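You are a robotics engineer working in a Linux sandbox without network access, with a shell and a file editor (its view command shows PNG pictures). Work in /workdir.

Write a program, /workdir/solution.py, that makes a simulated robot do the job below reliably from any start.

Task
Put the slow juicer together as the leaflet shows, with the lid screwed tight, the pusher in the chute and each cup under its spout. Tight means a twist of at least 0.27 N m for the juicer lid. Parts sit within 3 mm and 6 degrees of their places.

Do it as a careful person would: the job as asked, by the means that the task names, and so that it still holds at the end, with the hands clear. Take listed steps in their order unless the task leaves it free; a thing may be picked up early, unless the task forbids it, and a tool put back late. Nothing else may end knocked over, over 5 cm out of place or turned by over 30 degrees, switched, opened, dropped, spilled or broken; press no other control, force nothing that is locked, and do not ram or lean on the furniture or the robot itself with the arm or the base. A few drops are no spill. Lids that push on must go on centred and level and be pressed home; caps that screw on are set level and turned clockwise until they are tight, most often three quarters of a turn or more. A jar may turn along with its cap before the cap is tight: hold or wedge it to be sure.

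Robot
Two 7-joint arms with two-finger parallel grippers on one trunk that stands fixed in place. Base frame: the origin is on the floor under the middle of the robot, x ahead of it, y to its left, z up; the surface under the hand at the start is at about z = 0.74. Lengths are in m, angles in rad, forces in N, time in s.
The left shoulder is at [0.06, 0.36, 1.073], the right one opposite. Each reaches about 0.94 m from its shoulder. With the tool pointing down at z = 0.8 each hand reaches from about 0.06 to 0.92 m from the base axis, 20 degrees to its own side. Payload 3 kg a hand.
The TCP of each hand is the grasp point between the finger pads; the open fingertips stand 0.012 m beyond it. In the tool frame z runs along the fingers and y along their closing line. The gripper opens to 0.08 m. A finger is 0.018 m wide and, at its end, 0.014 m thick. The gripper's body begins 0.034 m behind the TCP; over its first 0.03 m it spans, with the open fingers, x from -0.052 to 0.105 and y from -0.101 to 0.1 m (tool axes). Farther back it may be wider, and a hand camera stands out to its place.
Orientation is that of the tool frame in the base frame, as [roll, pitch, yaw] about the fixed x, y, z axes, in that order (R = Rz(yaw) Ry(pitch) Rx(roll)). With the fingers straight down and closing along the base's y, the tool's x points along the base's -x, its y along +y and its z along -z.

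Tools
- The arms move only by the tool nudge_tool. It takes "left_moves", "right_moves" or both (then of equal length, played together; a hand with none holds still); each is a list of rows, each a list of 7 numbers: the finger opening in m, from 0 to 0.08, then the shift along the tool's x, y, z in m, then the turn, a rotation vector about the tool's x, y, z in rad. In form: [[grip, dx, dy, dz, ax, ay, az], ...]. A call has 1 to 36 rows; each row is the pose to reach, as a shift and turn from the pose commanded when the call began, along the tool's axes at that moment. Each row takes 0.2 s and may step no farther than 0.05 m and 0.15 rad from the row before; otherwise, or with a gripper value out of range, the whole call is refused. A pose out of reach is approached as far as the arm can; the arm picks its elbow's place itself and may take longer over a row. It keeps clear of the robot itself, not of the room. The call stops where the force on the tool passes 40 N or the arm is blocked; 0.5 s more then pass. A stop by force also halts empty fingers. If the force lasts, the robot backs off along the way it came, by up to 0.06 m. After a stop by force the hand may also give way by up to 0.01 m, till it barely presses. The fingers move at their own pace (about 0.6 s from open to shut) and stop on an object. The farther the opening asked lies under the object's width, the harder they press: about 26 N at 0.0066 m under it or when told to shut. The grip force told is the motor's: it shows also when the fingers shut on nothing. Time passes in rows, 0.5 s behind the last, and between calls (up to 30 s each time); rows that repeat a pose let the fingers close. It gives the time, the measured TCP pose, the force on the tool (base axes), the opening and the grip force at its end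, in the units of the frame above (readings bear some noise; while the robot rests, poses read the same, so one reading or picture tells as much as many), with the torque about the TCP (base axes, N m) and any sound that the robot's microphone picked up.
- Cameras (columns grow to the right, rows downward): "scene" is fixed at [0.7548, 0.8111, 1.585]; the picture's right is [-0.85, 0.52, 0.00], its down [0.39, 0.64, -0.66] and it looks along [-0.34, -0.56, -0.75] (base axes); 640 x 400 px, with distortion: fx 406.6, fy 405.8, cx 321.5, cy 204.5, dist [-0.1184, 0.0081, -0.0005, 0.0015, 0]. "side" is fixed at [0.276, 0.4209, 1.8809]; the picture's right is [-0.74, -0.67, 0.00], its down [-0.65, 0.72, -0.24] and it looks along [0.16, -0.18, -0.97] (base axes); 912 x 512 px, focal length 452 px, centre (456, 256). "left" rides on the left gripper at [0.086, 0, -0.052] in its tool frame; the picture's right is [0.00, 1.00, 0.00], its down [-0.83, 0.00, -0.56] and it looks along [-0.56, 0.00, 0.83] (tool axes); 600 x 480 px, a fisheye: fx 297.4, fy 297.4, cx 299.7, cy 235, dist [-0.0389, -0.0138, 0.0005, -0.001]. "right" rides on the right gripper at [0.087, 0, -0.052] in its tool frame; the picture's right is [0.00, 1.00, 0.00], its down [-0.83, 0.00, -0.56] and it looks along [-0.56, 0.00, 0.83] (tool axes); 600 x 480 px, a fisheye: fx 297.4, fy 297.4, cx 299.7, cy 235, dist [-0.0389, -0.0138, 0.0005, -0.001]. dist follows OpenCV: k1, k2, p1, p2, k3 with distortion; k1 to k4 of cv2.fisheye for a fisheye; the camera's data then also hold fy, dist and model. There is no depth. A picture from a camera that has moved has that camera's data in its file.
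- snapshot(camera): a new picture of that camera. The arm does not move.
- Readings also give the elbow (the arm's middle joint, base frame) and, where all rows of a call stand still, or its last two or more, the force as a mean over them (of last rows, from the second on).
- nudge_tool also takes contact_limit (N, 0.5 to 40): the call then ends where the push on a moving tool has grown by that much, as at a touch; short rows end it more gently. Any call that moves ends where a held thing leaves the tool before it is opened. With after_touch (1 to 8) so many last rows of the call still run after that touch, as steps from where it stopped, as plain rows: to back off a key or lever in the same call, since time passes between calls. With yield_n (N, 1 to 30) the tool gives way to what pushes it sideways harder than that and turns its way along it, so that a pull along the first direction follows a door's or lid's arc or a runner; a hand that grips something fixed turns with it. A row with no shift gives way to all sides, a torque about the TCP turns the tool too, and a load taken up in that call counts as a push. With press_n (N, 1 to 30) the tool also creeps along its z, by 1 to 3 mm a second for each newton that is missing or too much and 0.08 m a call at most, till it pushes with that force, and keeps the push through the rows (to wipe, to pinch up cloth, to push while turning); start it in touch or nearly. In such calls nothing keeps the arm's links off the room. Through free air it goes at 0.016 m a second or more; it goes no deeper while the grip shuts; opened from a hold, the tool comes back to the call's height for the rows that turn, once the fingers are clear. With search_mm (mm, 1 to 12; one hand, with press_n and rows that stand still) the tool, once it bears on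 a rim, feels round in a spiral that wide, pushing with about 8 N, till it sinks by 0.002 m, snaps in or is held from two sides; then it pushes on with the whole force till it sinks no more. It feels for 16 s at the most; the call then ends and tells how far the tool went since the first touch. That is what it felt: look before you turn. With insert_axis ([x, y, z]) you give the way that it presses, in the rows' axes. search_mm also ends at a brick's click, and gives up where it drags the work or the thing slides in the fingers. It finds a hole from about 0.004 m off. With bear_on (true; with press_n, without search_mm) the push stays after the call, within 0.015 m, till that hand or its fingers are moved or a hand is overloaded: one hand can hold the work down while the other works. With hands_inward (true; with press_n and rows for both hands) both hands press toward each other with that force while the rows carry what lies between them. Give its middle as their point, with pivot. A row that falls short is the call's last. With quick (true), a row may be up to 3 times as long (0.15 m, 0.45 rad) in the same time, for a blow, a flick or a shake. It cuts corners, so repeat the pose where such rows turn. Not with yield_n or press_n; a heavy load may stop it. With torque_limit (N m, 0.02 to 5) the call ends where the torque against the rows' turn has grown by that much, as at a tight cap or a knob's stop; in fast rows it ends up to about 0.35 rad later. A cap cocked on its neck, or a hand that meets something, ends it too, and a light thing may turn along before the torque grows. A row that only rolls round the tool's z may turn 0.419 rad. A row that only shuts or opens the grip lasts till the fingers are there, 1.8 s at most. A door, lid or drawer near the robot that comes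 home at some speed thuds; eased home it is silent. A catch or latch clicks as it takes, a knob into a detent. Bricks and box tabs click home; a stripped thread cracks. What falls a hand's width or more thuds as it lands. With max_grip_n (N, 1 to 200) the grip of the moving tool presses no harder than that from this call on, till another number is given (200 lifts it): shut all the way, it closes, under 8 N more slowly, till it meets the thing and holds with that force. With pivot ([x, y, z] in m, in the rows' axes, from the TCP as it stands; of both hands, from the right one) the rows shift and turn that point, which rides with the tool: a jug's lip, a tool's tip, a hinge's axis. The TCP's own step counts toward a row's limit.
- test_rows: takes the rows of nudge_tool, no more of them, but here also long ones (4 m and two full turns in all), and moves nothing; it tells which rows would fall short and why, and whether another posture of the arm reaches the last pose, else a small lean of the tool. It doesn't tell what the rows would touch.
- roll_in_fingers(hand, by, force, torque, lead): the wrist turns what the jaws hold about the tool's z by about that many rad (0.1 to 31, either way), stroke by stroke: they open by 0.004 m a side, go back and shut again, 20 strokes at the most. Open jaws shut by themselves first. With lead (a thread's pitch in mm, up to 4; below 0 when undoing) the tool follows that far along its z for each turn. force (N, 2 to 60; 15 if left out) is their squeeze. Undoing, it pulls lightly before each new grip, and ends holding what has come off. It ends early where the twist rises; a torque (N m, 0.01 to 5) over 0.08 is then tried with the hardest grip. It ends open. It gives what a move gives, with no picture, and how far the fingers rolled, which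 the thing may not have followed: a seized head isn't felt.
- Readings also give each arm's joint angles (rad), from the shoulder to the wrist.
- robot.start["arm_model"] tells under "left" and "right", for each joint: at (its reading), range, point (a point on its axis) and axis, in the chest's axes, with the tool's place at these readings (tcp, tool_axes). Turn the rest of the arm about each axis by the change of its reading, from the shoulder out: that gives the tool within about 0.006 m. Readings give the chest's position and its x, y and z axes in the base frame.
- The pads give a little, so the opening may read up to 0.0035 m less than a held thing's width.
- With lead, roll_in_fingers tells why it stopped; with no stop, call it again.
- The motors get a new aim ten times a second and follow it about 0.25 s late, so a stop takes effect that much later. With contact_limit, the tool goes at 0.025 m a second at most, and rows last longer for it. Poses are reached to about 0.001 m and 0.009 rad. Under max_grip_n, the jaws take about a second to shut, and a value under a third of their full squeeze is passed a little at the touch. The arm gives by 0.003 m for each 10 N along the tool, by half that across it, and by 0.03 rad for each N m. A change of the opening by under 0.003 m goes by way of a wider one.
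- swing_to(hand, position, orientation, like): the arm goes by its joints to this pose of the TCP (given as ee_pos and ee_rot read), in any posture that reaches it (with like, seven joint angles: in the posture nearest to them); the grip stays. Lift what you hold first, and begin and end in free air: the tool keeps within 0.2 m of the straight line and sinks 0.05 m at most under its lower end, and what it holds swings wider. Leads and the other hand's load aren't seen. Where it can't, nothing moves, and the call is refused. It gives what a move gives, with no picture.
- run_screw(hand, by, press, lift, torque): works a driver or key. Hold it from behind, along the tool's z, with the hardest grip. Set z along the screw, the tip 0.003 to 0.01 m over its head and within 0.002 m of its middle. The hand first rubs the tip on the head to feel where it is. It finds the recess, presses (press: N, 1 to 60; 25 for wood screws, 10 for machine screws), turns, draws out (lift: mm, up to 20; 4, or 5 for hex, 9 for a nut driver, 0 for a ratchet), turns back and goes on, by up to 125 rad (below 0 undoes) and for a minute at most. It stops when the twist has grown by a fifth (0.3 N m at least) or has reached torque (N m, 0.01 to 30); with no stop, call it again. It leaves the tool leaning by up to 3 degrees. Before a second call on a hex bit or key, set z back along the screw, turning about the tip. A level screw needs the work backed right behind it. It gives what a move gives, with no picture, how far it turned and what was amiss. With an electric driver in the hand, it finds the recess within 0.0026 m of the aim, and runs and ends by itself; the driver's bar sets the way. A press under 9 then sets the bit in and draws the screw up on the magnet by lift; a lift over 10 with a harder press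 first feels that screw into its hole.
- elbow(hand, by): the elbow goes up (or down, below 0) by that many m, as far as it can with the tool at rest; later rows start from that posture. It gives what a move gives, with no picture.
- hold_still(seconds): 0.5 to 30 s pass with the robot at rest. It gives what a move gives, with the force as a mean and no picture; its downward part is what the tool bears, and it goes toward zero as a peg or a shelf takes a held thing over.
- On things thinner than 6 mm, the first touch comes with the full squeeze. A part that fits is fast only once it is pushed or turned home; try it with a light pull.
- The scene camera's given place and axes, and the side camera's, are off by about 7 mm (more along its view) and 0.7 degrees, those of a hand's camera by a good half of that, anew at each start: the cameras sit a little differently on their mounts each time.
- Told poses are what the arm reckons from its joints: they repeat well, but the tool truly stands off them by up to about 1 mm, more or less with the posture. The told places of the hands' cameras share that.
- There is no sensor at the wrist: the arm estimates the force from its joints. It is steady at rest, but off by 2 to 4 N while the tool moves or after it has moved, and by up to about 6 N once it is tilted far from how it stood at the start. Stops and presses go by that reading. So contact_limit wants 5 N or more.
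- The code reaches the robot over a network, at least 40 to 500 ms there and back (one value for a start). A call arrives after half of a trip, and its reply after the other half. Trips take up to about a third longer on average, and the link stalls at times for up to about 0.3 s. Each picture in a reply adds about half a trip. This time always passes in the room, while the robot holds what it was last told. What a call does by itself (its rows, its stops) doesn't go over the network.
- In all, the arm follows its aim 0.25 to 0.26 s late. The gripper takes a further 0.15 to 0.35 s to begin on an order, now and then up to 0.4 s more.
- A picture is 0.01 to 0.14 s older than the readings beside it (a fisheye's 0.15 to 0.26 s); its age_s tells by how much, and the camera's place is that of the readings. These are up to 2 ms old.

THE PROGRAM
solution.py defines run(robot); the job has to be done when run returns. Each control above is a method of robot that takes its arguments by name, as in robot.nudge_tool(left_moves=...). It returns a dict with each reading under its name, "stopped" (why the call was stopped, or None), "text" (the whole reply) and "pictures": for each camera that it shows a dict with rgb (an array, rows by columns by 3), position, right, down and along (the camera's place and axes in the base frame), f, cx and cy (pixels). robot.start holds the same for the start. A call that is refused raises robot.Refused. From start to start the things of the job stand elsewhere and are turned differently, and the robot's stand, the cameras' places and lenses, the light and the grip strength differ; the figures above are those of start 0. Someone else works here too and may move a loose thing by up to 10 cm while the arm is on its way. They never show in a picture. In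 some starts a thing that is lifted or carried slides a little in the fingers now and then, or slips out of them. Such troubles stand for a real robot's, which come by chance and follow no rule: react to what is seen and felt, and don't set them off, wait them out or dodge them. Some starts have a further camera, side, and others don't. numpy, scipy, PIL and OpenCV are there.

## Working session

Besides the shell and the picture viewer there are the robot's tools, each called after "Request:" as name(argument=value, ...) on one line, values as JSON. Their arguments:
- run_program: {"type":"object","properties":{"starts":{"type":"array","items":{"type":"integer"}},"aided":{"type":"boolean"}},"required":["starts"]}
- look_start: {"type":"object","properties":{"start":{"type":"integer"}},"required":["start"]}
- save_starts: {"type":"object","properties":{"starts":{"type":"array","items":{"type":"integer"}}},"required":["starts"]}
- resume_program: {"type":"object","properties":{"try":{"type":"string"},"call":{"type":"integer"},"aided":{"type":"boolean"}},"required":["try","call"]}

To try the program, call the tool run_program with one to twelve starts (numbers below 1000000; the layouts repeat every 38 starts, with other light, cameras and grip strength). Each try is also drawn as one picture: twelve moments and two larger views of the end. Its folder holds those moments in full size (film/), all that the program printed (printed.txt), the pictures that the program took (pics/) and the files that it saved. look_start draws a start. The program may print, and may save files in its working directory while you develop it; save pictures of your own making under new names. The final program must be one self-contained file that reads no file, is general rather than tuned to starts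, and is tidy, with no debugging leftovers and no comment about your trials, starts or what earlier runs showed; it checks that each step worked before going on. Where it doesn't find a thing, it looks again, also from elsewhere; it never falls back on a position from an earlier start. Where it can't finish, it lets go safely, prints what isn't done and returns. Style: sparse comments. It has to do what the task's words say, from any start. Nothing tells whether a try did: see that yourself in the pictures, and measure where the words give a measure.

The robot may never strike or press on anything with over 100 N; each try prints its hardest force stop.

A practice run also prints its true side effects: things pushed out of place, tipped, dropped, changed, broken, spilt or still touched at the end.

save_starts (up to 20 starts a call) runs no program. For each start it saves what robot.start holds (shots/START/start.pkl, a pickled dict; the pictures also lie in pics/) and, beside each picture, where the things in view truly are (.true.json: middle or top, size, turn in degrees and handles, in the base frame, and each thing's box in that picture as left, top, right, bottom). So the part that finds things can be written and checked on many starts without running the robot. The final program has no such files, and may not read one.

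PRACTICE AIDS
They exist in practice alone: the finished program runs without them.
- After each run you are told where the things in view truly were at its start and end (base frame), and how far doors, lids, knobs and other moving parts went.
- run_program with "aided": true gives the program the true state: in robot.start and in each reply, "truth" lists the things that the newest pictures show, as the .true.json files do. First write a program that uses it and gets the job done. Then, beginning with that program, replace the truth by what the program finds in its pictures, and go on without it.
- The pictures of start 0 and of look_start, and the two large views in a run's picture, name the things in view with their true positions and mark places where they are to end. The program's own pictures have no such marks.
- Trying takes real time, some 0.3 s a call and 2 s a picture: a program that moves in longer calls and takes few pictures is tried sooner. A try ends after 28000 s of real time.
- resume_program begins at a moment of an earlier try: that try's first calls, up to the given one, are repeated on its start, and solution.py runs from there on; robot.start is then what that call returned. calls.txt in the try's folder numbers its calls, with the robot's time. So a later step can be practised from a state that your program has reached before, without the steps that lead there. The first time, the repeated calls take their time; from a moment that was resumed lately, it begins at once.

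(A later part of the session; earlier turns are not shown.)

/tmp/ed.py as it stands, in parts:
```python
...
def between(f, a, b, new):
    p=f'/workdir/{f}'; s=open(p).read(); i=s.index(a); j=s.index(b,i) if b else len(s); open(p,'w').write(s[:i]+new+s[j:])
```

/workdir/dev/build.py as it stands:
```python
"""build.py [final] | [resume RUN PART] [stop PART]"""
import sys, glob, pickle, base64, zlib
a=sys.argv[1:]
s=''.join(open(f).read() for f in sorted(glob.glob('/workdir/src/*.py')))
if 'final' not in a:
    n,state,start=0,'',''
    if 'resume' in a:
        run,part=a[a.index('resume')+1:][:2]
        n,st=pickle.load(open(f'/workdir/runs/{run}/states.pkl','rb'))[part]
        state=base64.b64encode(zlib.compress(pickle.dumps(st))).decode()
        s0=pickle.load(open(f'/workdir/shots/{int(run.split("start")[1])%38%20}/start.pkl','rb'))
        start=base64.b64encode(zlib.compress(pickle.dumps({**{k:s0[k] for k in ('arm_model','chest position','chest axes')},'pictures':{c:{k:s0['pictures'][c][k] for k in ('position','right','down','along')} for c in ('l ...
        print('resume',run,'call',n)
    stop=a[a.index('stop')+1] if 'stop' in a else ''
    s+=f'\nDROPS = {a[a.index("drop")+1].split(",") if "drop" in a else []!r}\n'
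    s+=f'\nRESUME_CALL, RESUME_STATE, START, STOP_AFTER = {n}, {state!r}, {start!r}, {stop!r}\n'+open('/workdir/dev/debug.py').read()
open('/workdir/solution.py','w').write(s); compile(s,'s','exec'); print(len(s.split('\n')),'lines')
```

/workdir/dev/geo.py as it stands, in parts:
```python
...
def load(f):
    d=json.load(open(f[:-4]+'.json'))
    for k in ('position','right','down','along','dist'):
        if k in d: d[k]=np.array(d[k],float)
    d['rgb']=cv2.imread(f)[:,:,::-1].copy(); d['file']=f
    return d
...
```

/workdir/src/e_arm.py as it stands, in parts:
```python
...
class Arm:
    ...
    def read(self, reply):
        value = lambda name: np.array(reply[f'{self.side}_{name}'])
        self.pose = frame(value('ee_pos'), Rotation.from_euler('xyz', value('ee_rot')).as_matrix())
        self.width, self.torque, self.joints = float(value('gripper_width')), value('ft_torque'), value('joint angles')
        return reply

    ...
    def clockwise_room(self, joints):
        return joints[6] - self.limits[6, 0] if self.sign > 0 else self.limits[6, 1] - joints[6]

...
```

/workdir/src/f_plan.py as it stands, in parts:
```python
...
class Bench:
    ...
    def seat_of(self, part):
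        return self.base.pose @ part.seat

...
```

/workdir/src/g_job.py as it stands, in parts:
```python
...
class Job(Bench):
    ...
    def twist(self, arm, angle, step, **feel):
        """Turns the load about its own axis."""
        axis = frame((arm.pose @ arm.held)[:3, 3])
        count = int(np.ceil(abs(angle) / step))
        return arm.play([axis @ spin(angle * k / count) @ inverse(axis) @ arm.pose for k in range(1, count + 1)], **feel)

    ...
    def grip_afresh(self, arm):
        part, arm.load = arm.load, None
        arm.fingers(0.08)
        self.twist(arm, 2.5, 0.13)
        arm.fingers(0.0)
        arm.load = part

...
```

View /workdir/runs/023_start64/film.png

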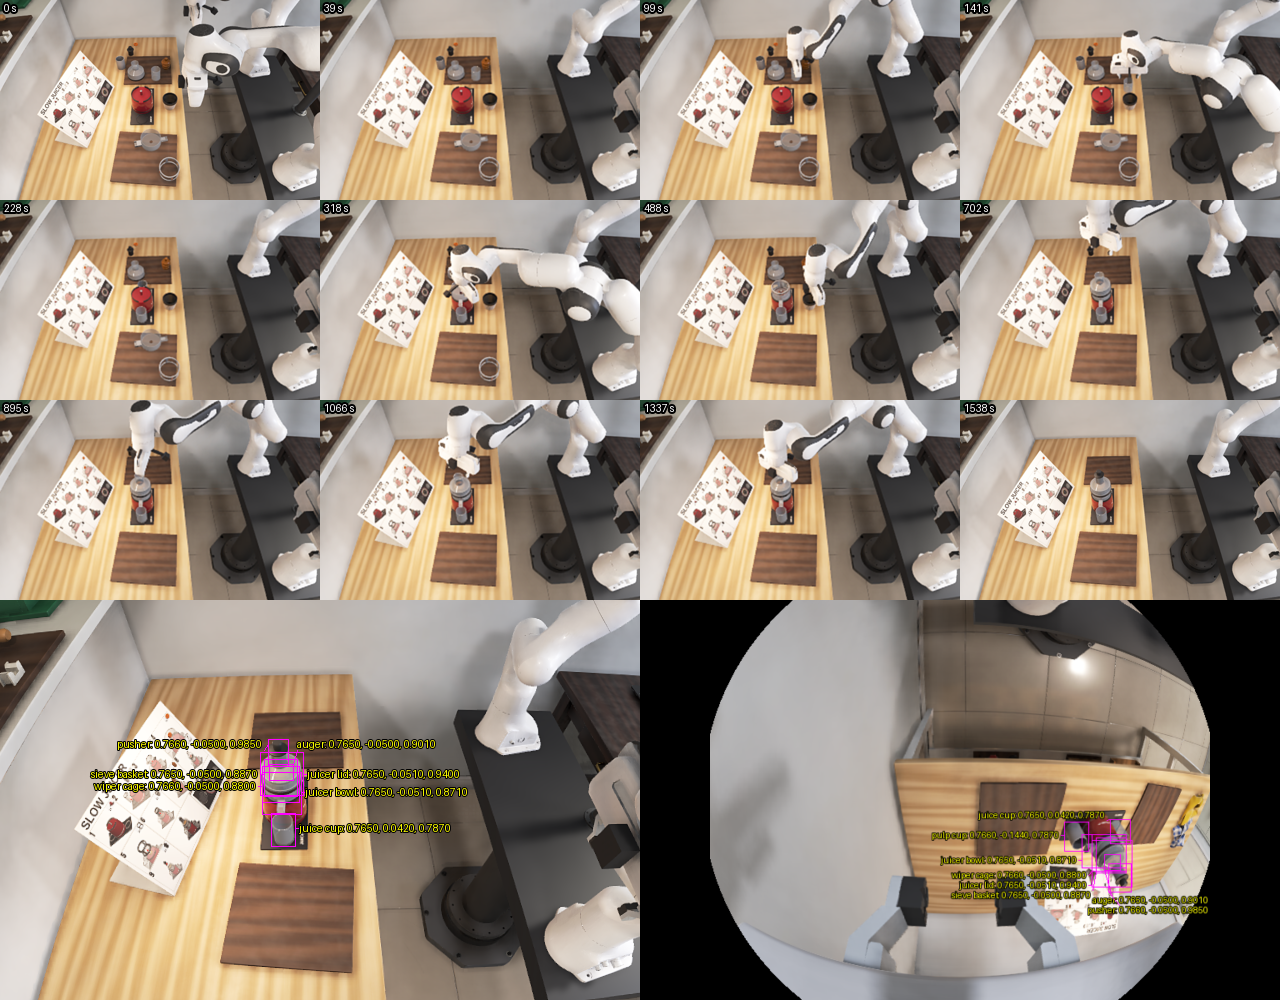

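```bash
cd /workdir && cat > dev/t_screw.py <<'EOF'
import glob,pickle,sys,numpy as np,os
from scipy.spatial.transform import Rotation as R
for d in sorted(glob.glob('/workdir/runs/0[12]*')):
    if int(os.path.basename(d)[:3])<int(sys.argv[1]) or not os.path.exists(d+'/calls.pkl'): continue
    C=pickle.load(open(d+'/calls.pkl','rb')); out=[]; prev=None; tot=0; z0=None
    for n,name,k,r in C:
        if name=='nudge_tool' and k.get('press_n')==5:
            side='left' if 'left_moves' in k else 'right'
            q=r[side+'_joint angles'][6]; q0=prev[side+'_joint angles'][6]
            if z0 is None: z0=prev[side+'_ee_pos'][2]; out.append('T0=%.2f'%prev[side+'_ft_torque'][2])
            tot+=abs(q-q0)
            if 'torque_limit' in k: out.append('[%.1f%s %.2f dz%.1f]'%(tot,'S' if r['stopped'] else '',r[side+'_ft_torque'][2],(r[side+'_ee_pos'][2]-z0)*1000))
            else: out.append('%.2f'%r[side+'_ft_torque'][2])
            ff=r[side+'_finger_force']
        prev=r
    if out: print(os.path.basename(d),'ff%.0f'%ff,' '.join(out)[:230])
EOF
python3 dev/t_screw.py 14
```

```text
014_start0 ff24 T0=0.15 [1.9 0.25 dz-2.1] [3.8 0.19 dz-3.8] [4.4S 0.29 dz-4.5] 0.51 0.55 0.64 0.78
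014_start1 ff35 T0=-0.14 [2.0 -0.14 dz-2.0] [3.9 -0.05 dz-3.4] [4.7S -0.17 dz-4.5] 0.44 0.92
014_start11 ff38 T0=-0.02 [1.9 -0.03 dz-2.0] [3.9 0.15 dz-3.9] [4.5S 0.02 dz-4.5] 0.41 0.47 1.16
014_start18 ff31 T0=0.02 [2.0 0.05 dz-1.8] [3.9 0.06 dz-3.7] [4.5S 0.15 dz-4.3] 0.57 0.51 0.83
014_start19 ff23 T0=0.23 [2.0 0.21 dz-1.9] [4.0 0.15 dz-3.9] [4.9S 0.03 dz-4.5] 0.75
014_start5 ff45 T0=-0.14 [2.0 -0.07 dz-2.1] [3.9 -0.09 dz-3.8] [4.5S -0.07 dz-4.5] 0.42 0.30 [4.7S -0.31 dz-4.7] 0.61 0.73
018_start0 ff26 T0=0.17 [1.9 0.18 dz-1.9] [3.8 0.18 dz-3.7] [4.4S 0.19 dz-4.3] 0.52 0.74
018_start1 ff36 T0=-0.01 [1.9 -0.04 dz-1.5] [3.9 -0.15 dz-3.4] [4.5S -0.05 dz-4.0] 0.42 0.63 0.93
018_start11 ff39 T0=0.08 [2.0 0.15 dz-1.9] [3.9 0.03 dz-3.9] [4.5S 0.06 dz-4.6] 0.55 1.16
018_start12 ff40 T0=-0.09 [1.9 -0.06 dz-1.9] [3.9 -0.03 dz-3.6] [4.6S -0.08 dz-4.7] 1.12
018_start13 ff34 T0=-0.10 [2.0 -0.01 dz-1.4] [4.0 0.03 dz-3.4] [4.7S 0.02 dz-4.3] 0.76
018_start16 ff21 T0=0.22 [2.0 0.17 dz-1.9] [4.0 0.12 dz-3.9] [4.5S 0.02 dz-4.4] 0.52 0.66
018_start3 ff28 T0=0.04 [1.9 0.23 dz-1.5] [3.8 -0.04 dz-3.4] [4.4S -0.06 dz-4.3] 0.54 0.60 0.40 0.35 0.42
018_start4 ff20 T0=0.10 [2.1 0.09 dz-2.1] [4.0 0.21 dz-3.9] [4.9S 0.03 dz-4.9] 0.61 0.60 0.55 0.35 0.41
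018_start6 ff40 T0=0.17 [1.9 0.29 dz-1.8] [3.8 0.01 dz-3.6] [4.3S -0.05 dz-4.4] 0.54 0.56 0.40 0.99
018_start9 ff40 T0=0.05 [2.0 -0.10 dz-1.7] [4.0 0.11 dz-4.0] [4.7S 0.07 dz-4.6] 1.48
019_start18 ff31 T0=0.04 [2.0 0.12 dz-1.8] [4.0 0.05 dz-3.5] [4.5S 0.08 dz-4.2] 0.51 0.54 0.88
019_start38 ff42 T0=0.04 [1.9 0.07 dz-1.6] [3.8 -0.02 dz-3.2] [4.4S 0.01 dz-4.1] 0.47 0.52 0.50 1.33
019_start40 ff26 T0=0.08 [2.0 -0.01 dz-2.0] [3.9 -0.03 dz-3.9] [4.5S -0.09 dz-4.5] 0.47 0.50 0.52 0.43 0.46
019_start41 ff35 T0=0.07 [1.9 0.08 dz-1.7] [3.8 0.14 dz-3.4] [4.5S -0.01 dz-4.0] 0.63 0.78
019_start42 ff41 T0=-0.13 [2.0 0.20 dz-1.9] [4.0 0.02 dz-4.1] [4.5S 0.03 dz-4.8] 0.44 0.56 0.60 1.39
019_start43 ff30 T0=0.24 [2.0 0.13 dz-2.0] [3.9 0.10 dz-3.7] [4.5S 0.04 dz-4.4] 0.49 0.57 0.56 0.29 [4.8S 0.08 dz-4.5] 1.01
019_start45 ff24 T0=-0.17 [2.0 -0.21 dz-1.8] [4.0 -0.20 dz-3.5] [4.7S -0.03 dz-4.5] 0.74
019_start46 ff22 T0=0.19 [2.0 0.06 dz-2.0] [3.9 0.00 dz-3.2] [4.6S 0.06 dz-3.9] 0.56 0.53 0.41 0.46 0.24 [5.1 0.58 dz-4.6] 0.30 [5.3S 0.00 dz-7.3] 0.70
019_start48 ff35 T0=-0.01 [2.0 -0.03 dz-1.7] [4.0 -0.18 dz-3.8] [4.7S 0.07 dz-4.6] 0.50 0.27 [4.9S -0.03 dz-4.3] 0.58 0.99
019_start50 ff20 T0=0.24 [1.9 -0.02 dz-1.7] [3.9 -0.13 dz-3.5] [4.4S -0.04 dz-4.7] 0.38 0.46 0.42 0.55 0.46
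019_start52 ff27 T0=0.28 [1.9 0.24 dz-2.0] [3.8 0.36 dz-3.9] 0.21 [4.3S 0.27 dz-4.6] 0.43 0.42 0.55 0.60 0.50
019_start53 ff39 T0=-0.11 [1.9 -0.05 dz-1.6] [3.8 -0.03 dz-4.0] [4.4S 0.05 dz-4.5] 0.40 0.64 1.06
020_start57 ff38 T0=0.08 [1.9 0.07 dz-2.1] [3.9 0.12 dz-3.5] [4.4S 0.04 dz-4.4] 0.49 0.50 0.89
021_start20 ff30 T0=0.04 [2.0 0.05 dz-1.8] [3.9 0.01 dz-3.6] [4.6S -0.13 dz-4.6] 0.41 0.50 0.35 0.23 [4.9S -0.05 dz-4.8] 0.40 0.83
021_start21 ff42 T0=0.13 [2.0 0.13 dz-1.9] [4.0 0.00 dz-3.6] [4.6S -0.02 dz-4.4] 0.54 0.56 1.25
021_start22 ff36 T0=0.03 [2.0 -0.24 dz-1.4] [4.0 -0.22 dz-3.2] [4.6S -0.13 dz-3.6] 0.60 0.38 0.14 [4.7S -0.22 dz-4.5] 0.84
021_start23 ff21 T0=0.13 [2.0 0.11 dz-2.1] [4.0 0.01 dz-3.8] [4.6S 0.10 dz-4.7] 0.46 0.52 0.71
021_start24 ff32 T0=0.09 [2.0 0.09 dz-2.1] [3.9 0.08 dz-3.8] [4.7S -0.07 dz-4.7] 0.53 0.39 0.18 [4.9S -0.04 dz-4.5] 0.49 0.86
021_start25 ff35 T0=0.09 [2.0 0.05 dz-1.9] [3.9 0.22 dz-3.6] [4.7S 0.07 dz-4.4] 0.50 0.24 [4.9S 0.12 dz-4.5] 0.68 1.10
021_start26 ff35 T0=0.14 [1.9 0.09 dz-1.8] [3.8 0.04 dz-3.8] [4.4S 0.10 dz-4.3] 0.57 0.63 0.77
022_start103 ff43 T0=0.16 [2.0 0.03 dz-2.2] [3.9 0.06 dz-3.9] [4.5S 0.09 dz-4.6] 0.51 0.57 0.61 1.58
022_start27 ff29 T0=-0.02 [2.0 0.10 dz-1.5] [4.0 0.16 dz-3.2] [4.9S -0.03 dz-4.9] 0.91
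022_start60 ff21 T0=-0.11 [2.0 0.12 dz-2.0] [4.0 0.08 dz-3.9] [4.5S 0.12 dz-4.4] 0.36 0.51 0.66 0.59 0.47
022_start61 ff26 T0=0.15 [2.0 0.12 dz-1.4] [4.0 0.08 dz-3.0] [4.6S -0.01 dz-4.1] 0.34 0.56 0.69 0.91
022_start65 ff25 T0=-0.12 [2.0 0.01 dz-2.0] [4.0 0.09 dz-3.2] [4.7S 0.09 dz-4.4] 0.93
023_start102 ff31 T0=0.12 [1.9 -0.10 dz-1.8] [3.8 0.06 dz-3.5] [4.5S -0.01 dz-4.6] 0.50 0.79
023_start56 ff31 T0=0.14 [2.0 -0.02 dz-1.8] [3.9 0.11 dz-3.7] [4.5S 0.02 dz-4.3] 0.33 0.66 0.83
023_start58 ff35 T0=-0.01 [2.0 0.00 dz-1.8] [3.9 0.06 dz-3.4] [4.6S 0.10 dz-4.4] 0.61 0.60 1.35
023_start59 ff38 T0=-0.15 [2.0 0.03 dz-1.6] [4.0 -0.12 dz-3.3] [4.6S -0.08 dz-4.3] 0.57 0.43 0.47 1.14
023_start62 ff21 T0=-0.05 [2.1 -0.08 dz-2.1] [3.9 -0.05 dz-4.0] [4.5S -0.01 dz-4.9] 0.54 0.60 0.64 0.54 0.42
023_start63 ff32 T0=0.19 [2.0 0.14 dz-1.4] [3.9 0.26 dz-3.3] [4.9S -0.08 dz-3.2] 0.77
023_start64 ff22 T0=-0.05 [1.9 0.13 dz-1.7] [3.8 0.07 dz-3.6] [5.2S 0.06 dz-4.9] 0.48 0.20 [7.3 0.40 dz-5.0] 0.42 0.27 [7.7 0.49 dz-5.0] 0.26 [9.5S 0.00 dz-10.5] [9.8S 0.12 dz-24.5] 0.57 0.57 0.57 0.45 0.30 [10.4S 0.04 dz-24.9] 0.51 0.40 0.21 [11.
023_start76 ff26 T0=-0.07 [1.9 -0.04 dz-2.0] [3.8 -0.09 dz-4.2] [4.7S -0.05 dz-5.1] 0.68 0.59 0.71
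```

```bash
cd /workdir && cat > dev/t_screw2.py <<'EOF'
import glob,pickle,sys,numpy as np,os
for a in sys.argv[1:]:
    d='/workdir/runs/'+a
    C=pickle.load(open(d+'/calls.pkl','rb')); out=[]; prev=None; tot=0; z0=None
    for n,name,k,r in C:
        if name=='nudge_tool' and k.get('press_n')==5:
            side='left' if 'left_moves' in k else 'right'
            q=r[side+'_joint angles'][6]; q0=prev[side+'_joint angles'][6]
            tot+=abs(q-q0)
            out.append('[%.2f%s T%.2f f%.0f w%.1f]'%(tot,'S' if r['stopped'] else '',r[side+'_ft_torque'][2],r[side+'_finger_force'],r[side+'_gripper_width']*1000))
        prev=r
    print(a,' '.join(out[1:14]))
EOF
python3 dev/t_screw2.py 022_start103 021_start20 021_start22 021_start24 021_start25 019_start42 019_start40 019_start50 023_start62 023_start64 023_start59; grep -h "lid" runs/023_start6[24]/printed.txt | head; ls runs/023_start64
```

```text
022_start103 [3.94 T0.06 f42 w43.7] [4.51S T0.09 f42 w43.7] [4.56 T0.51 f43 w43.7] [4.62 T0.57 f42 w43.7] [4.67 T0.61 f43 w43.7] [4.70 T1.58 f43 w43.7]
021_start20 [3.95 T0.01 f31 w45.0] [4.59S T-0.13 f31 w45.0] [4.63 T0.41 f31 w45.0] [4.69 T0.50 f31 w45.0] [4.76 T0.35 f30 w44.5] [4.82 T0.23 f28 w44.0] [4.89S T-0.05 f28 w44.0] [4.93 T0.40 f29 w44.0] [4.99 T0.83 f30 w44.5]
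021_start22 [4.02 T-0.22 f35 w44.5] [4.56S T-0.13 f36 w44.5] [4.60 T0.60 f36 w44.5] [4.66 T0.38 f36 w44.5] [4.72 T0.14 f36 w44.5] [4.74S T-0.22 f36 w44.7] [4.78 T0.84 f36 w44.9]
021_start24 [3.93 T0.08 f34 w44.9] [4.66S T-0.07 f34 w44.9] [4.71 T0.53 f34 w44.9] [4.77 T0.39 f32 w44.5] [4.84 T0.18 f30 w43.9] [4.89S T-0.04 f31 w43.9] [4.93 T0.49 f31 w43.9] [4.99 T0.86 f32 w44.5]
021_start25 [3.93 T0.22 f37 w45.0] [4.72S T0.07 f35 w44.5] [4.75 T0.50 f34 w44.5] [4.82 T0.24 f33 w44.0] [4.86S T0.12 f32 w44.0] [4.90 T0.68 f33 w44.0] [4.95 T1.10 f35 w44.2]
019_start42 [4.00 T0.02 f40 w43.6] [4.54S T0.03 f41 w43.6] [4.59 T0.44 f41 w43.6] [4.65 T0.56 f40 w43.6] [4.71 T0.60 f41 w43.6] [4.74 T1.39 f41 w43.6]
019_start40 [3.90 T-0.03 f26 w44.7] [4.50S T-0.09 f25 w44.7] [4.55 T0.47 f25 w44.7] [4.60 T0.50 f26 w45.0] [4.66 T0.52 f26 w45.0] [4.72 T0.43 f26 w45.0] [4.78 T0.46 f26 w44.7]
019_start50 [3.85 T-0.13 f20 w44.1] [4.41S T-0.04 f20 w44.1] [4.45 T0.38 f20 w44.1] [4.50 T0.46 f20 w44.1] [4.56 T0.42 f20 w44.1] [4.61 T0.55 f20 w44.5] [4.67 T0.46 f20 w44.9]
023_start62 [3.87 T-0.05 f20 w43.6] [4.47S T-0.01 f20 w43.6] [4.51 T0.54 f20 w43.6] [4.56 T0.60 f20 w44.0] [4.62 T0.64 f21 w44.4] [4.68 T0.54 f21 w44.8] [4.74 T0.42 f21 w44.8]
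023_start64 [3.85 T0.07 f22 w44.1] [5.23S T0.06 f21 w43.7] [5.27 T0.48 f22 w44.5] [5.33 T0.20 f22 w44.8] [7.27 T0.40 f22 w44.5] [7.33 T0.42 f22 w44.8] [7.39 T0.27 f22 w44.8] [7.70 T0.49 f20 w43.7] [7.74 T0.26 f22 w44.8] [9.52S T0.00 f16 w0.0] [9.81S T0.12 f20 w44.1] [9.85 T0.57 f19 w44.1] [9.91 T0.57 f21 w44.5]
023_start59 [3.97 T-0.12 f38 w43.8] [4.57S T-0.08 f37 w43.7] [4.62 T0.57 f37 w43.7] [4.68 T0.43 f37 w43.6] [4.74 T0.47 f37 w43.6] [4.78 T1.14 f38 w43.6]
lid: the lid slipped out of the fingers
lid: the lid slipped out of the fingers
lid: the lid slipped out of the fingers
lid: the lid slipped out of the fingers
lid: the lid slipped out of the fingers
lid: the lid slipped out of the fingers
calls.pkl
calls.txt
events.pkl
film
film.png
log.txt
pics
printed.txt
solution.py
states.pkl
```

```bash
cd /workdir && cp -r src src_v5 && cat > /tmp/e8.py <<'EOF'
exec(open('/tmp/ed.py').read())
between('src/g_job.py', "    def screw(self, arm):", "    def grip_afresh(self, arm):", '''    def wind(self, arm, angle, step, **feel):
        """Turns the lid clockwise under a light push; gives the angle turned and why it stopped."""
        if arm.clockwise_room(arm.joints) < 0.24:
            self.grip_afresh(arm)
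        room = arm.clockwise_room(arm.joints)
        stopped = self.twist(arm, -min(angle, room - 0.12), step, press_n=5, **feel)
        return room - arm.clockwise_room(arm.joints), stopped

    def resists(self, arm):
        """Turns on in short steps. The twist may dip meanwhile, where the fingers slip round the chute."""
        firm = 0
        for _ in range(8):
            self.wind(arm, 0.06, 0.03)
            firm += arm.torque[2] > 0.33
            if firm == 5 or arm.torque[2] > 0.7:
                return True
        return firm > 2

    def screw(self, arm):
        """Turns the lid till it is tight. A lid that binds before it has sunk is cocked, and is undone."""
        turned, start, self.tight = 0.0, arm.joints[6], False
        for _ in range(8):
            angle, stopped = self.wind(arm, np.pi / 2, 0.06, torque_limit=0.38)
            turned += angle
            if (stopped or turned > 1.45 * np.pi) and self.resists(arm):
                self.tight = (arm.pose @ arm.held)[2, 3] < self.seat_of(arm.load)[2, 3] - arm.load.sink / 2
                break
        if not self.tight:
            self.twist(arm, max(0.2, arm.sign * (start - arm.joints[6])) + 0.15, 0.06, press_n=2)
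        return self.tight

''')
EOF
python3 /tmp/e8.py && cat /tmp/ed.py && sed -n '/def wind/,/def release/p' src/g_job.py && grep -n "===== lid" runs/023_start64/log.txt | head -1
```

```text
def sub(f, a, b, n=1):
    p=f'/workdir/{f}'; s=open(p).read(); assert s.count(a)>=1, ('missing', f, a); assert n==0 or s.count(a)==n, ('count', s.count(a), a); open(p,'w').write(s.replace(a,b))
def between(f, a, b, new):
    p=f'/workdir/{f}'; s=open(p).read(); i=s.index(a); j=s.index(b,i) if b else len(s); open(p,'w').write(s[:i]+new+s[j:])
    def wind(self, arm, angle, step, **feel):
        """Turns the lid clockwise under a light push; gives the angle turned and why it stopped."""
        if arm.clockwise_room(arm.joints) < 0.24:
            self.grip_afresh(arm)
        room = arm.clockwise_room(arm.joints)
        stopped = self.twist(arm, -min(angle, room - 0.12), step, press_n=5, **feel)
        return room - arm.clockwise_room(arm.joints), stopped

    def resists(self, arm):
        """Turns on in short steps. The twist may dip meanwhile, where the fingers slip round the chute."""
        firm = 0
        for _ in range(8):
            self.wind(arm, 0.06, 0.03)
            firm += arm.torque[2] > 0.33
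            if firm == 5 or arm.torque[2] > 0.7:
                return True
        return firm > 2

    def screw(self, arm):
        """Turns the lid till it is tight. A lid that binds before it has sunk is cocked, and is undone."""
        turned, start, self.tight = 0.0, arm.joints[6], False
        for _ in range(8):
            angle, stopped = self.wind(arm, np.pi / 2, 0.06, torque_limit=0.38)
            turned += angle
            if (stopped or turned > 1.45 * np.pi) and self.resists(arm):
                self.tight = (arm.pose @ arm.held)[2, 3] < self.seat_of(arm.load)[2, 3] - arm.load.sink / 2
                break
        if not self.tight:
            self.twist(arm, max(0.2, arm.sign * (start - arm.joints[6])) + 0.15, 0.06, press_n=2)
        return self.tight

    def grip_afresh(self, arm):
        part, arm.load = arm.load, None
        arm.fingers(0.08)
        self.twist(arm, 2.5, 0.13)
        arm.fingers(0.0)
        arm.load = part

    def release(self, arm):
157:348   557  ===== lid
```

```bash
cd /workdir && python3 dev/build.py resume 023_start64 lid
```

```text
resume 023_start64 call 671
1765 lines
```

```bash
cd /workdir && python3 dev/build.py resume 023_start64 auger
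```

```text
resume 023_start64 call 318
1765 lines
```

Request:
resume_program(try="023_start64", call=318, aided=true)

```text
start 64: the program ran to its end; ended at 698 s after 112 calls; force stops 0; side effects: none; picture: runs/024_start64/film.png
truly, at the start (base frame, m): juice cup middle [0.689, -0.257, 0.79], turned 38.0 degrees; pulp cup middle [0.921, -0.373, 0.779], turned -127.0 degrees; juicer bowl middle [0.715, 0.183, 0.777], turned 10.0 degrees; shaft seal middle [0.84, -0.616, 0.745], turned -91.0 degrees; wiper cage middle [0.631, 0.334, 0.782], turned 13.0 degrees; sieve basket middle [0.612, -0.044, 0.778], turned 140.0 degrees; auger middle [0.623, -0.352, 0.793], turned -132.0 degrees; pusher middle [0.867, -0.505, 0.774], turned -130.0 degrees; juicer lid middle [0.815, -0.287, 0.804], turned -90.0 degrees; slow juicer base middle [0.765, -0.05, 0.808], turned -90.0 degrees; juicer basket board middle [0.741, 0.26, 0.745], turned -95.0 degrees
truly, at the end (base frame, m): juice cup middle [0.765, 0.042, 0.787], turned 101.0 degrees; pulp cup middle [0.766, -0.144, 0.787], turned -20.0 degrees; juicer bowl middle [0.765, -0.049, 0.871], turned -91.0 degrees; shaft seal middle [0.765, -0.05, 0.854], turned 31.0 degrees; wiper cage middle [0.765, -0.049, 0.88], turned -91.0 degrees; sieve basket middle [0.765, -0.05, 0.887], turned -166.0 degrees; auger middle [0.765, -0.05, 0.901], turned -96.0 degrees; pusher middle [0.766, -0.049, 0.985], turned -87.0 degrees; juicer lid middle [0.765, -0.049, 0.94], turned 60.0 degrees
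```

```bash
cd /workdir && awk '/===== lid/{p=1} p' runs/024_start64/log.txt | grep -v "target\|refresh" | cut -c1-210 | head -40; python3 dev/t_screw2.py 024_start64
```

```text
341   548  ===== lid
347   557    seen lid p[ 815.4 -285.2   10.5] t0.0 y-19 | err[ 0.  2. -0.] true t0 y-90.0 merit [0.6, 0.57]
347   557    plan ('0.3', 'right', 'p[ 815. -285.  104.] lean0 y53', 'seat', 'p[766. -48. 245.] lean0 y-144')
353   566    took lid p[ 815.7 -285.1   10.4] t0.0 y-19 pre 0.54 w 44.8 q [ 0.05  0.95  0.07  1.2  -0.06  1.   -0.8 ]
358   578    gauge p[763.7 -47.1 183.3] t1.0 y144 | err[-0.  1. -1.] true t1 y74.0 slid [-2.9  1.  18.5] [9. 5. 3.] s0 0.18 max 0.58 k2 w 44.5
358   578    plan ('1.2', 'right', 'p[ 815. -288.  123.] lean1 y53', 'seat', 'p[768. -50. 264.] lean1 y108')
361   588    gauge p[767.2 -46.9 201.2] t1.1 y36 | err[ 0.  2. -1.] true t0 y-34.0 slid [-3.2  1.  18.6] [9. 6. 0.] s0 0.59 max 0.59 k0 w 44.5
363   589    gauge p[766.  -47.  176.7] t0.5 y36 | err[ 0.  2. -0.] true t0 y-34.0 slid [-3.2  0.9 18.7] [ 9.  6. -2.] s0 0.57 max 0.58 k0 w 44.5
365   591    gauge p[765.  -48.3 175.9] t0.0 y36 | err[-0.  2. -1.] true t0 y-34.0 slid [-3.2  0.9 18.7] [ 9.  6. -7.] s0 0.58 max 0.58 k0 w 44.5
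367   592    gauge p[765.3 -47.9 177. ] t0.0 y36 | err[ 0.  2. -1.] true t0 y-34.0 slid [-3.3  0.9 18.7] [  9.   6. -10.] s0 0.57 max 0.58 k0 w 44.5
368   595    .  {'contact_limit': 8} z272.3 F [-1.3, -1.5, -0.5] T [0.22, -0.02, -0.06] w 0.0445 stopped in row 8 (right hand): CONTACT
368   595    pressed False proud 8.4
370   596    gauge p[765.4 -45.9 180.5] t1.6 y36 | err[-0.  2. -0.] true t1 y-34.0 slid [-3.5  0.9 18.5] [ 10. -13. -10.] s0 0.57 max 0.58 k0 w 44.5
372   598    gauge p[764.9 -48.1 177. ] t1.0 y37 | err[ 0.  2. -1.] true t0 y-34.0 slid [-3.5  0.9 18.6] [ 11. -14. -13.] s0 0.56 max 0.58 k0 w 44.5
374   599    gauge p[766.  -48.3 176.5] t0.9 y37 | err[ 0.  2. -0.] true t0 y-34.0 slid [-3.5  0.9 18.7] [ 11. -14. -18.] s0 0.56 max 0.57 k0 w 44.5
375   602    .  {'contact_limit': 8} z263.6 F [-0.1, -3.3, 3.6] T [0.24, 0.04, 0.13] w 0.0445 
376   602    gaugeN p[765.8 -47.6 150.8] t0.4 y37 | err[-0.  2. -1.] true t0 y-34.0 slid [-3.5  1.  18.6] [ 10. -21. -19.] s0 0.59 max 0.59 k0 w 44.5
377   608    .  {'press_n': 5, 'torque_limit': 0.38} z261.5 F [1.4, -1.1, 2.0] T [0.16, -0.14, -0.01] w 0.0445 
378   614    .  {'press_n': 5, 'torque_limit': 0.38} z260.0 F [2.3, -2.5, 4.0] T [0.17, 0.04, 0.01] w 0.0433 
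379   617    .  {'press_n': 5, 'torque_limit': 0.38} z259.6 F [1.0, -3.8, 2.5] T [0.11, -0.12, 0.03] w 0.0433 
379   617    grip_afresh
383   631    .  {'press_n': 5, 'torque_limit': 0.38} z255.8 F [-1.8, -1.6, -0.3] T [0.21, -0.19, 0.07] w 0.0445 stopped in row 19 (right hand): the torque grew by the amount asked
384   632    .  {'press_n': 5} z255.7 F [-2.2, -2.2, 3.6] T [0.22, -0.16, 0.46] w 0.0445 
385   633    .  {'press_n': 5} z255.6 F [-2.4, -2.5, 3.2] T [0.17, -0.16, 0.53] w 0.0445 
386   634    .  {'press_n': 5} z255.2 F [-3.1, -5.3, 4.9] T [0.07, -0.23, 0.41] w 0.0448 
387   635    .  {'press_n': 5} z254.9 F [-0.5, -3.3, 3.0] T [0.13, -0.3, 0.28] w 0.0448 
388   636    .  {'press_n': 5} z254.5 F [-0.2, -2.8, 3.2] T [0.15, -0.02, 0.32] w 0.0448 
389   637    .  {'press_n': 5} z254.1 F [-1.3, -3.6, 4.9] T [0.22, -0.12, 0.15] w 0.0448 
390   638    .  {'press_n': 5} z253.8 F [0.2, -3.6, 4.6] T [0.04, -0.05, 0.07] w 0.0445 
391   639    .  {'press_n': 5} z253.6 F [-0.8, -4.9, 5.3] T [-0.11, 0.06, 0.03] w 0.0441 
391   639    pressed True proud -10.3
394   642    sits True p[764.7 -47.7 145.7] t0.2 y-114 | err[-0.  1. -1.] true t0 y60.0 off seat [-1.3  0.  -5.5] s0 0.61 max 0.61 k0
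394   642  ===== pusher
401   653    seen pusher p[ 866.9 -503.9   -0.5] t0.0 y-7 | err[-0.  1. -0.] true t0 y-130.0 merit [0.64, 0.67]
401   653    plan ('1.3', 'right', 'p[ 867. -504.   64.] lean10 y-7', 'seat', 'p[766. -48. 275.] lean10 y36')
407   661    took pusher p[ 867.5 -503.7   -0.5] t0.0 y-7 pre 0.66 w 23.6 q [-0.21  1.18  0.06  0.92 -0.06  0.86 -0.03]
412   672    gauge p[767.4 -46.8 284.2] t0.0 y37 | err[-0.  1. -1.] true t1 y-87.0 slid [-0.8  1.2 -0.7] [ 11.  -5. -19.] s0 0.56 max 0.56 k0 w 23.6
414   674    gauge p[765.7 -47.8 259.6] t0.0 y37 | err[-0.  1. -0.] true t0 y-87.0 slid [-0.9  1.2 -0.6] [ 12.  -4. -18.] s0 0.57 max 0.57 k0 w 23.6
416   675    gauge p[766.6 -46.7 258.3] t0.0 y37 | err[ 1.  1. -1.] true t0 y-87.0 slid [-0.9  1.2 -0.6] [ 12.  -3. -16.] s0 0.57 max 0.57 k0 w 23.6
418   677    gauge p[765.  -46.9 259. ] t0.0 y37 | err[ 0.  2. -1.] true t0 y-87.0 slid [-0.9  1.2 -0.5] [ 12.  -3. -14.] s0 0.58 max 0.58 k0 w 23.6
024_start64 [3.02 T0.01 f20 w43.3] [3.47 T0.03 f20 w43.3] [4.49S T0.07 f22 w44.5] [4.53 T0.46 f22 w44.5] [4.59 T0.53 f22 w44.5] [4.64 T0.41 f22 w44.8] [4.70 T0.28 f22 w44.8] [4.77 T0.32 f22 w44.8] [4.83 T0.15 f22 w44.8] [4.89 T0.07 f22 w44.5] [4.95 T0.03 f21 w44.1]
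```

```bash
cd /workdir && python3 dev/build.py
```

```text
1765 lines
```

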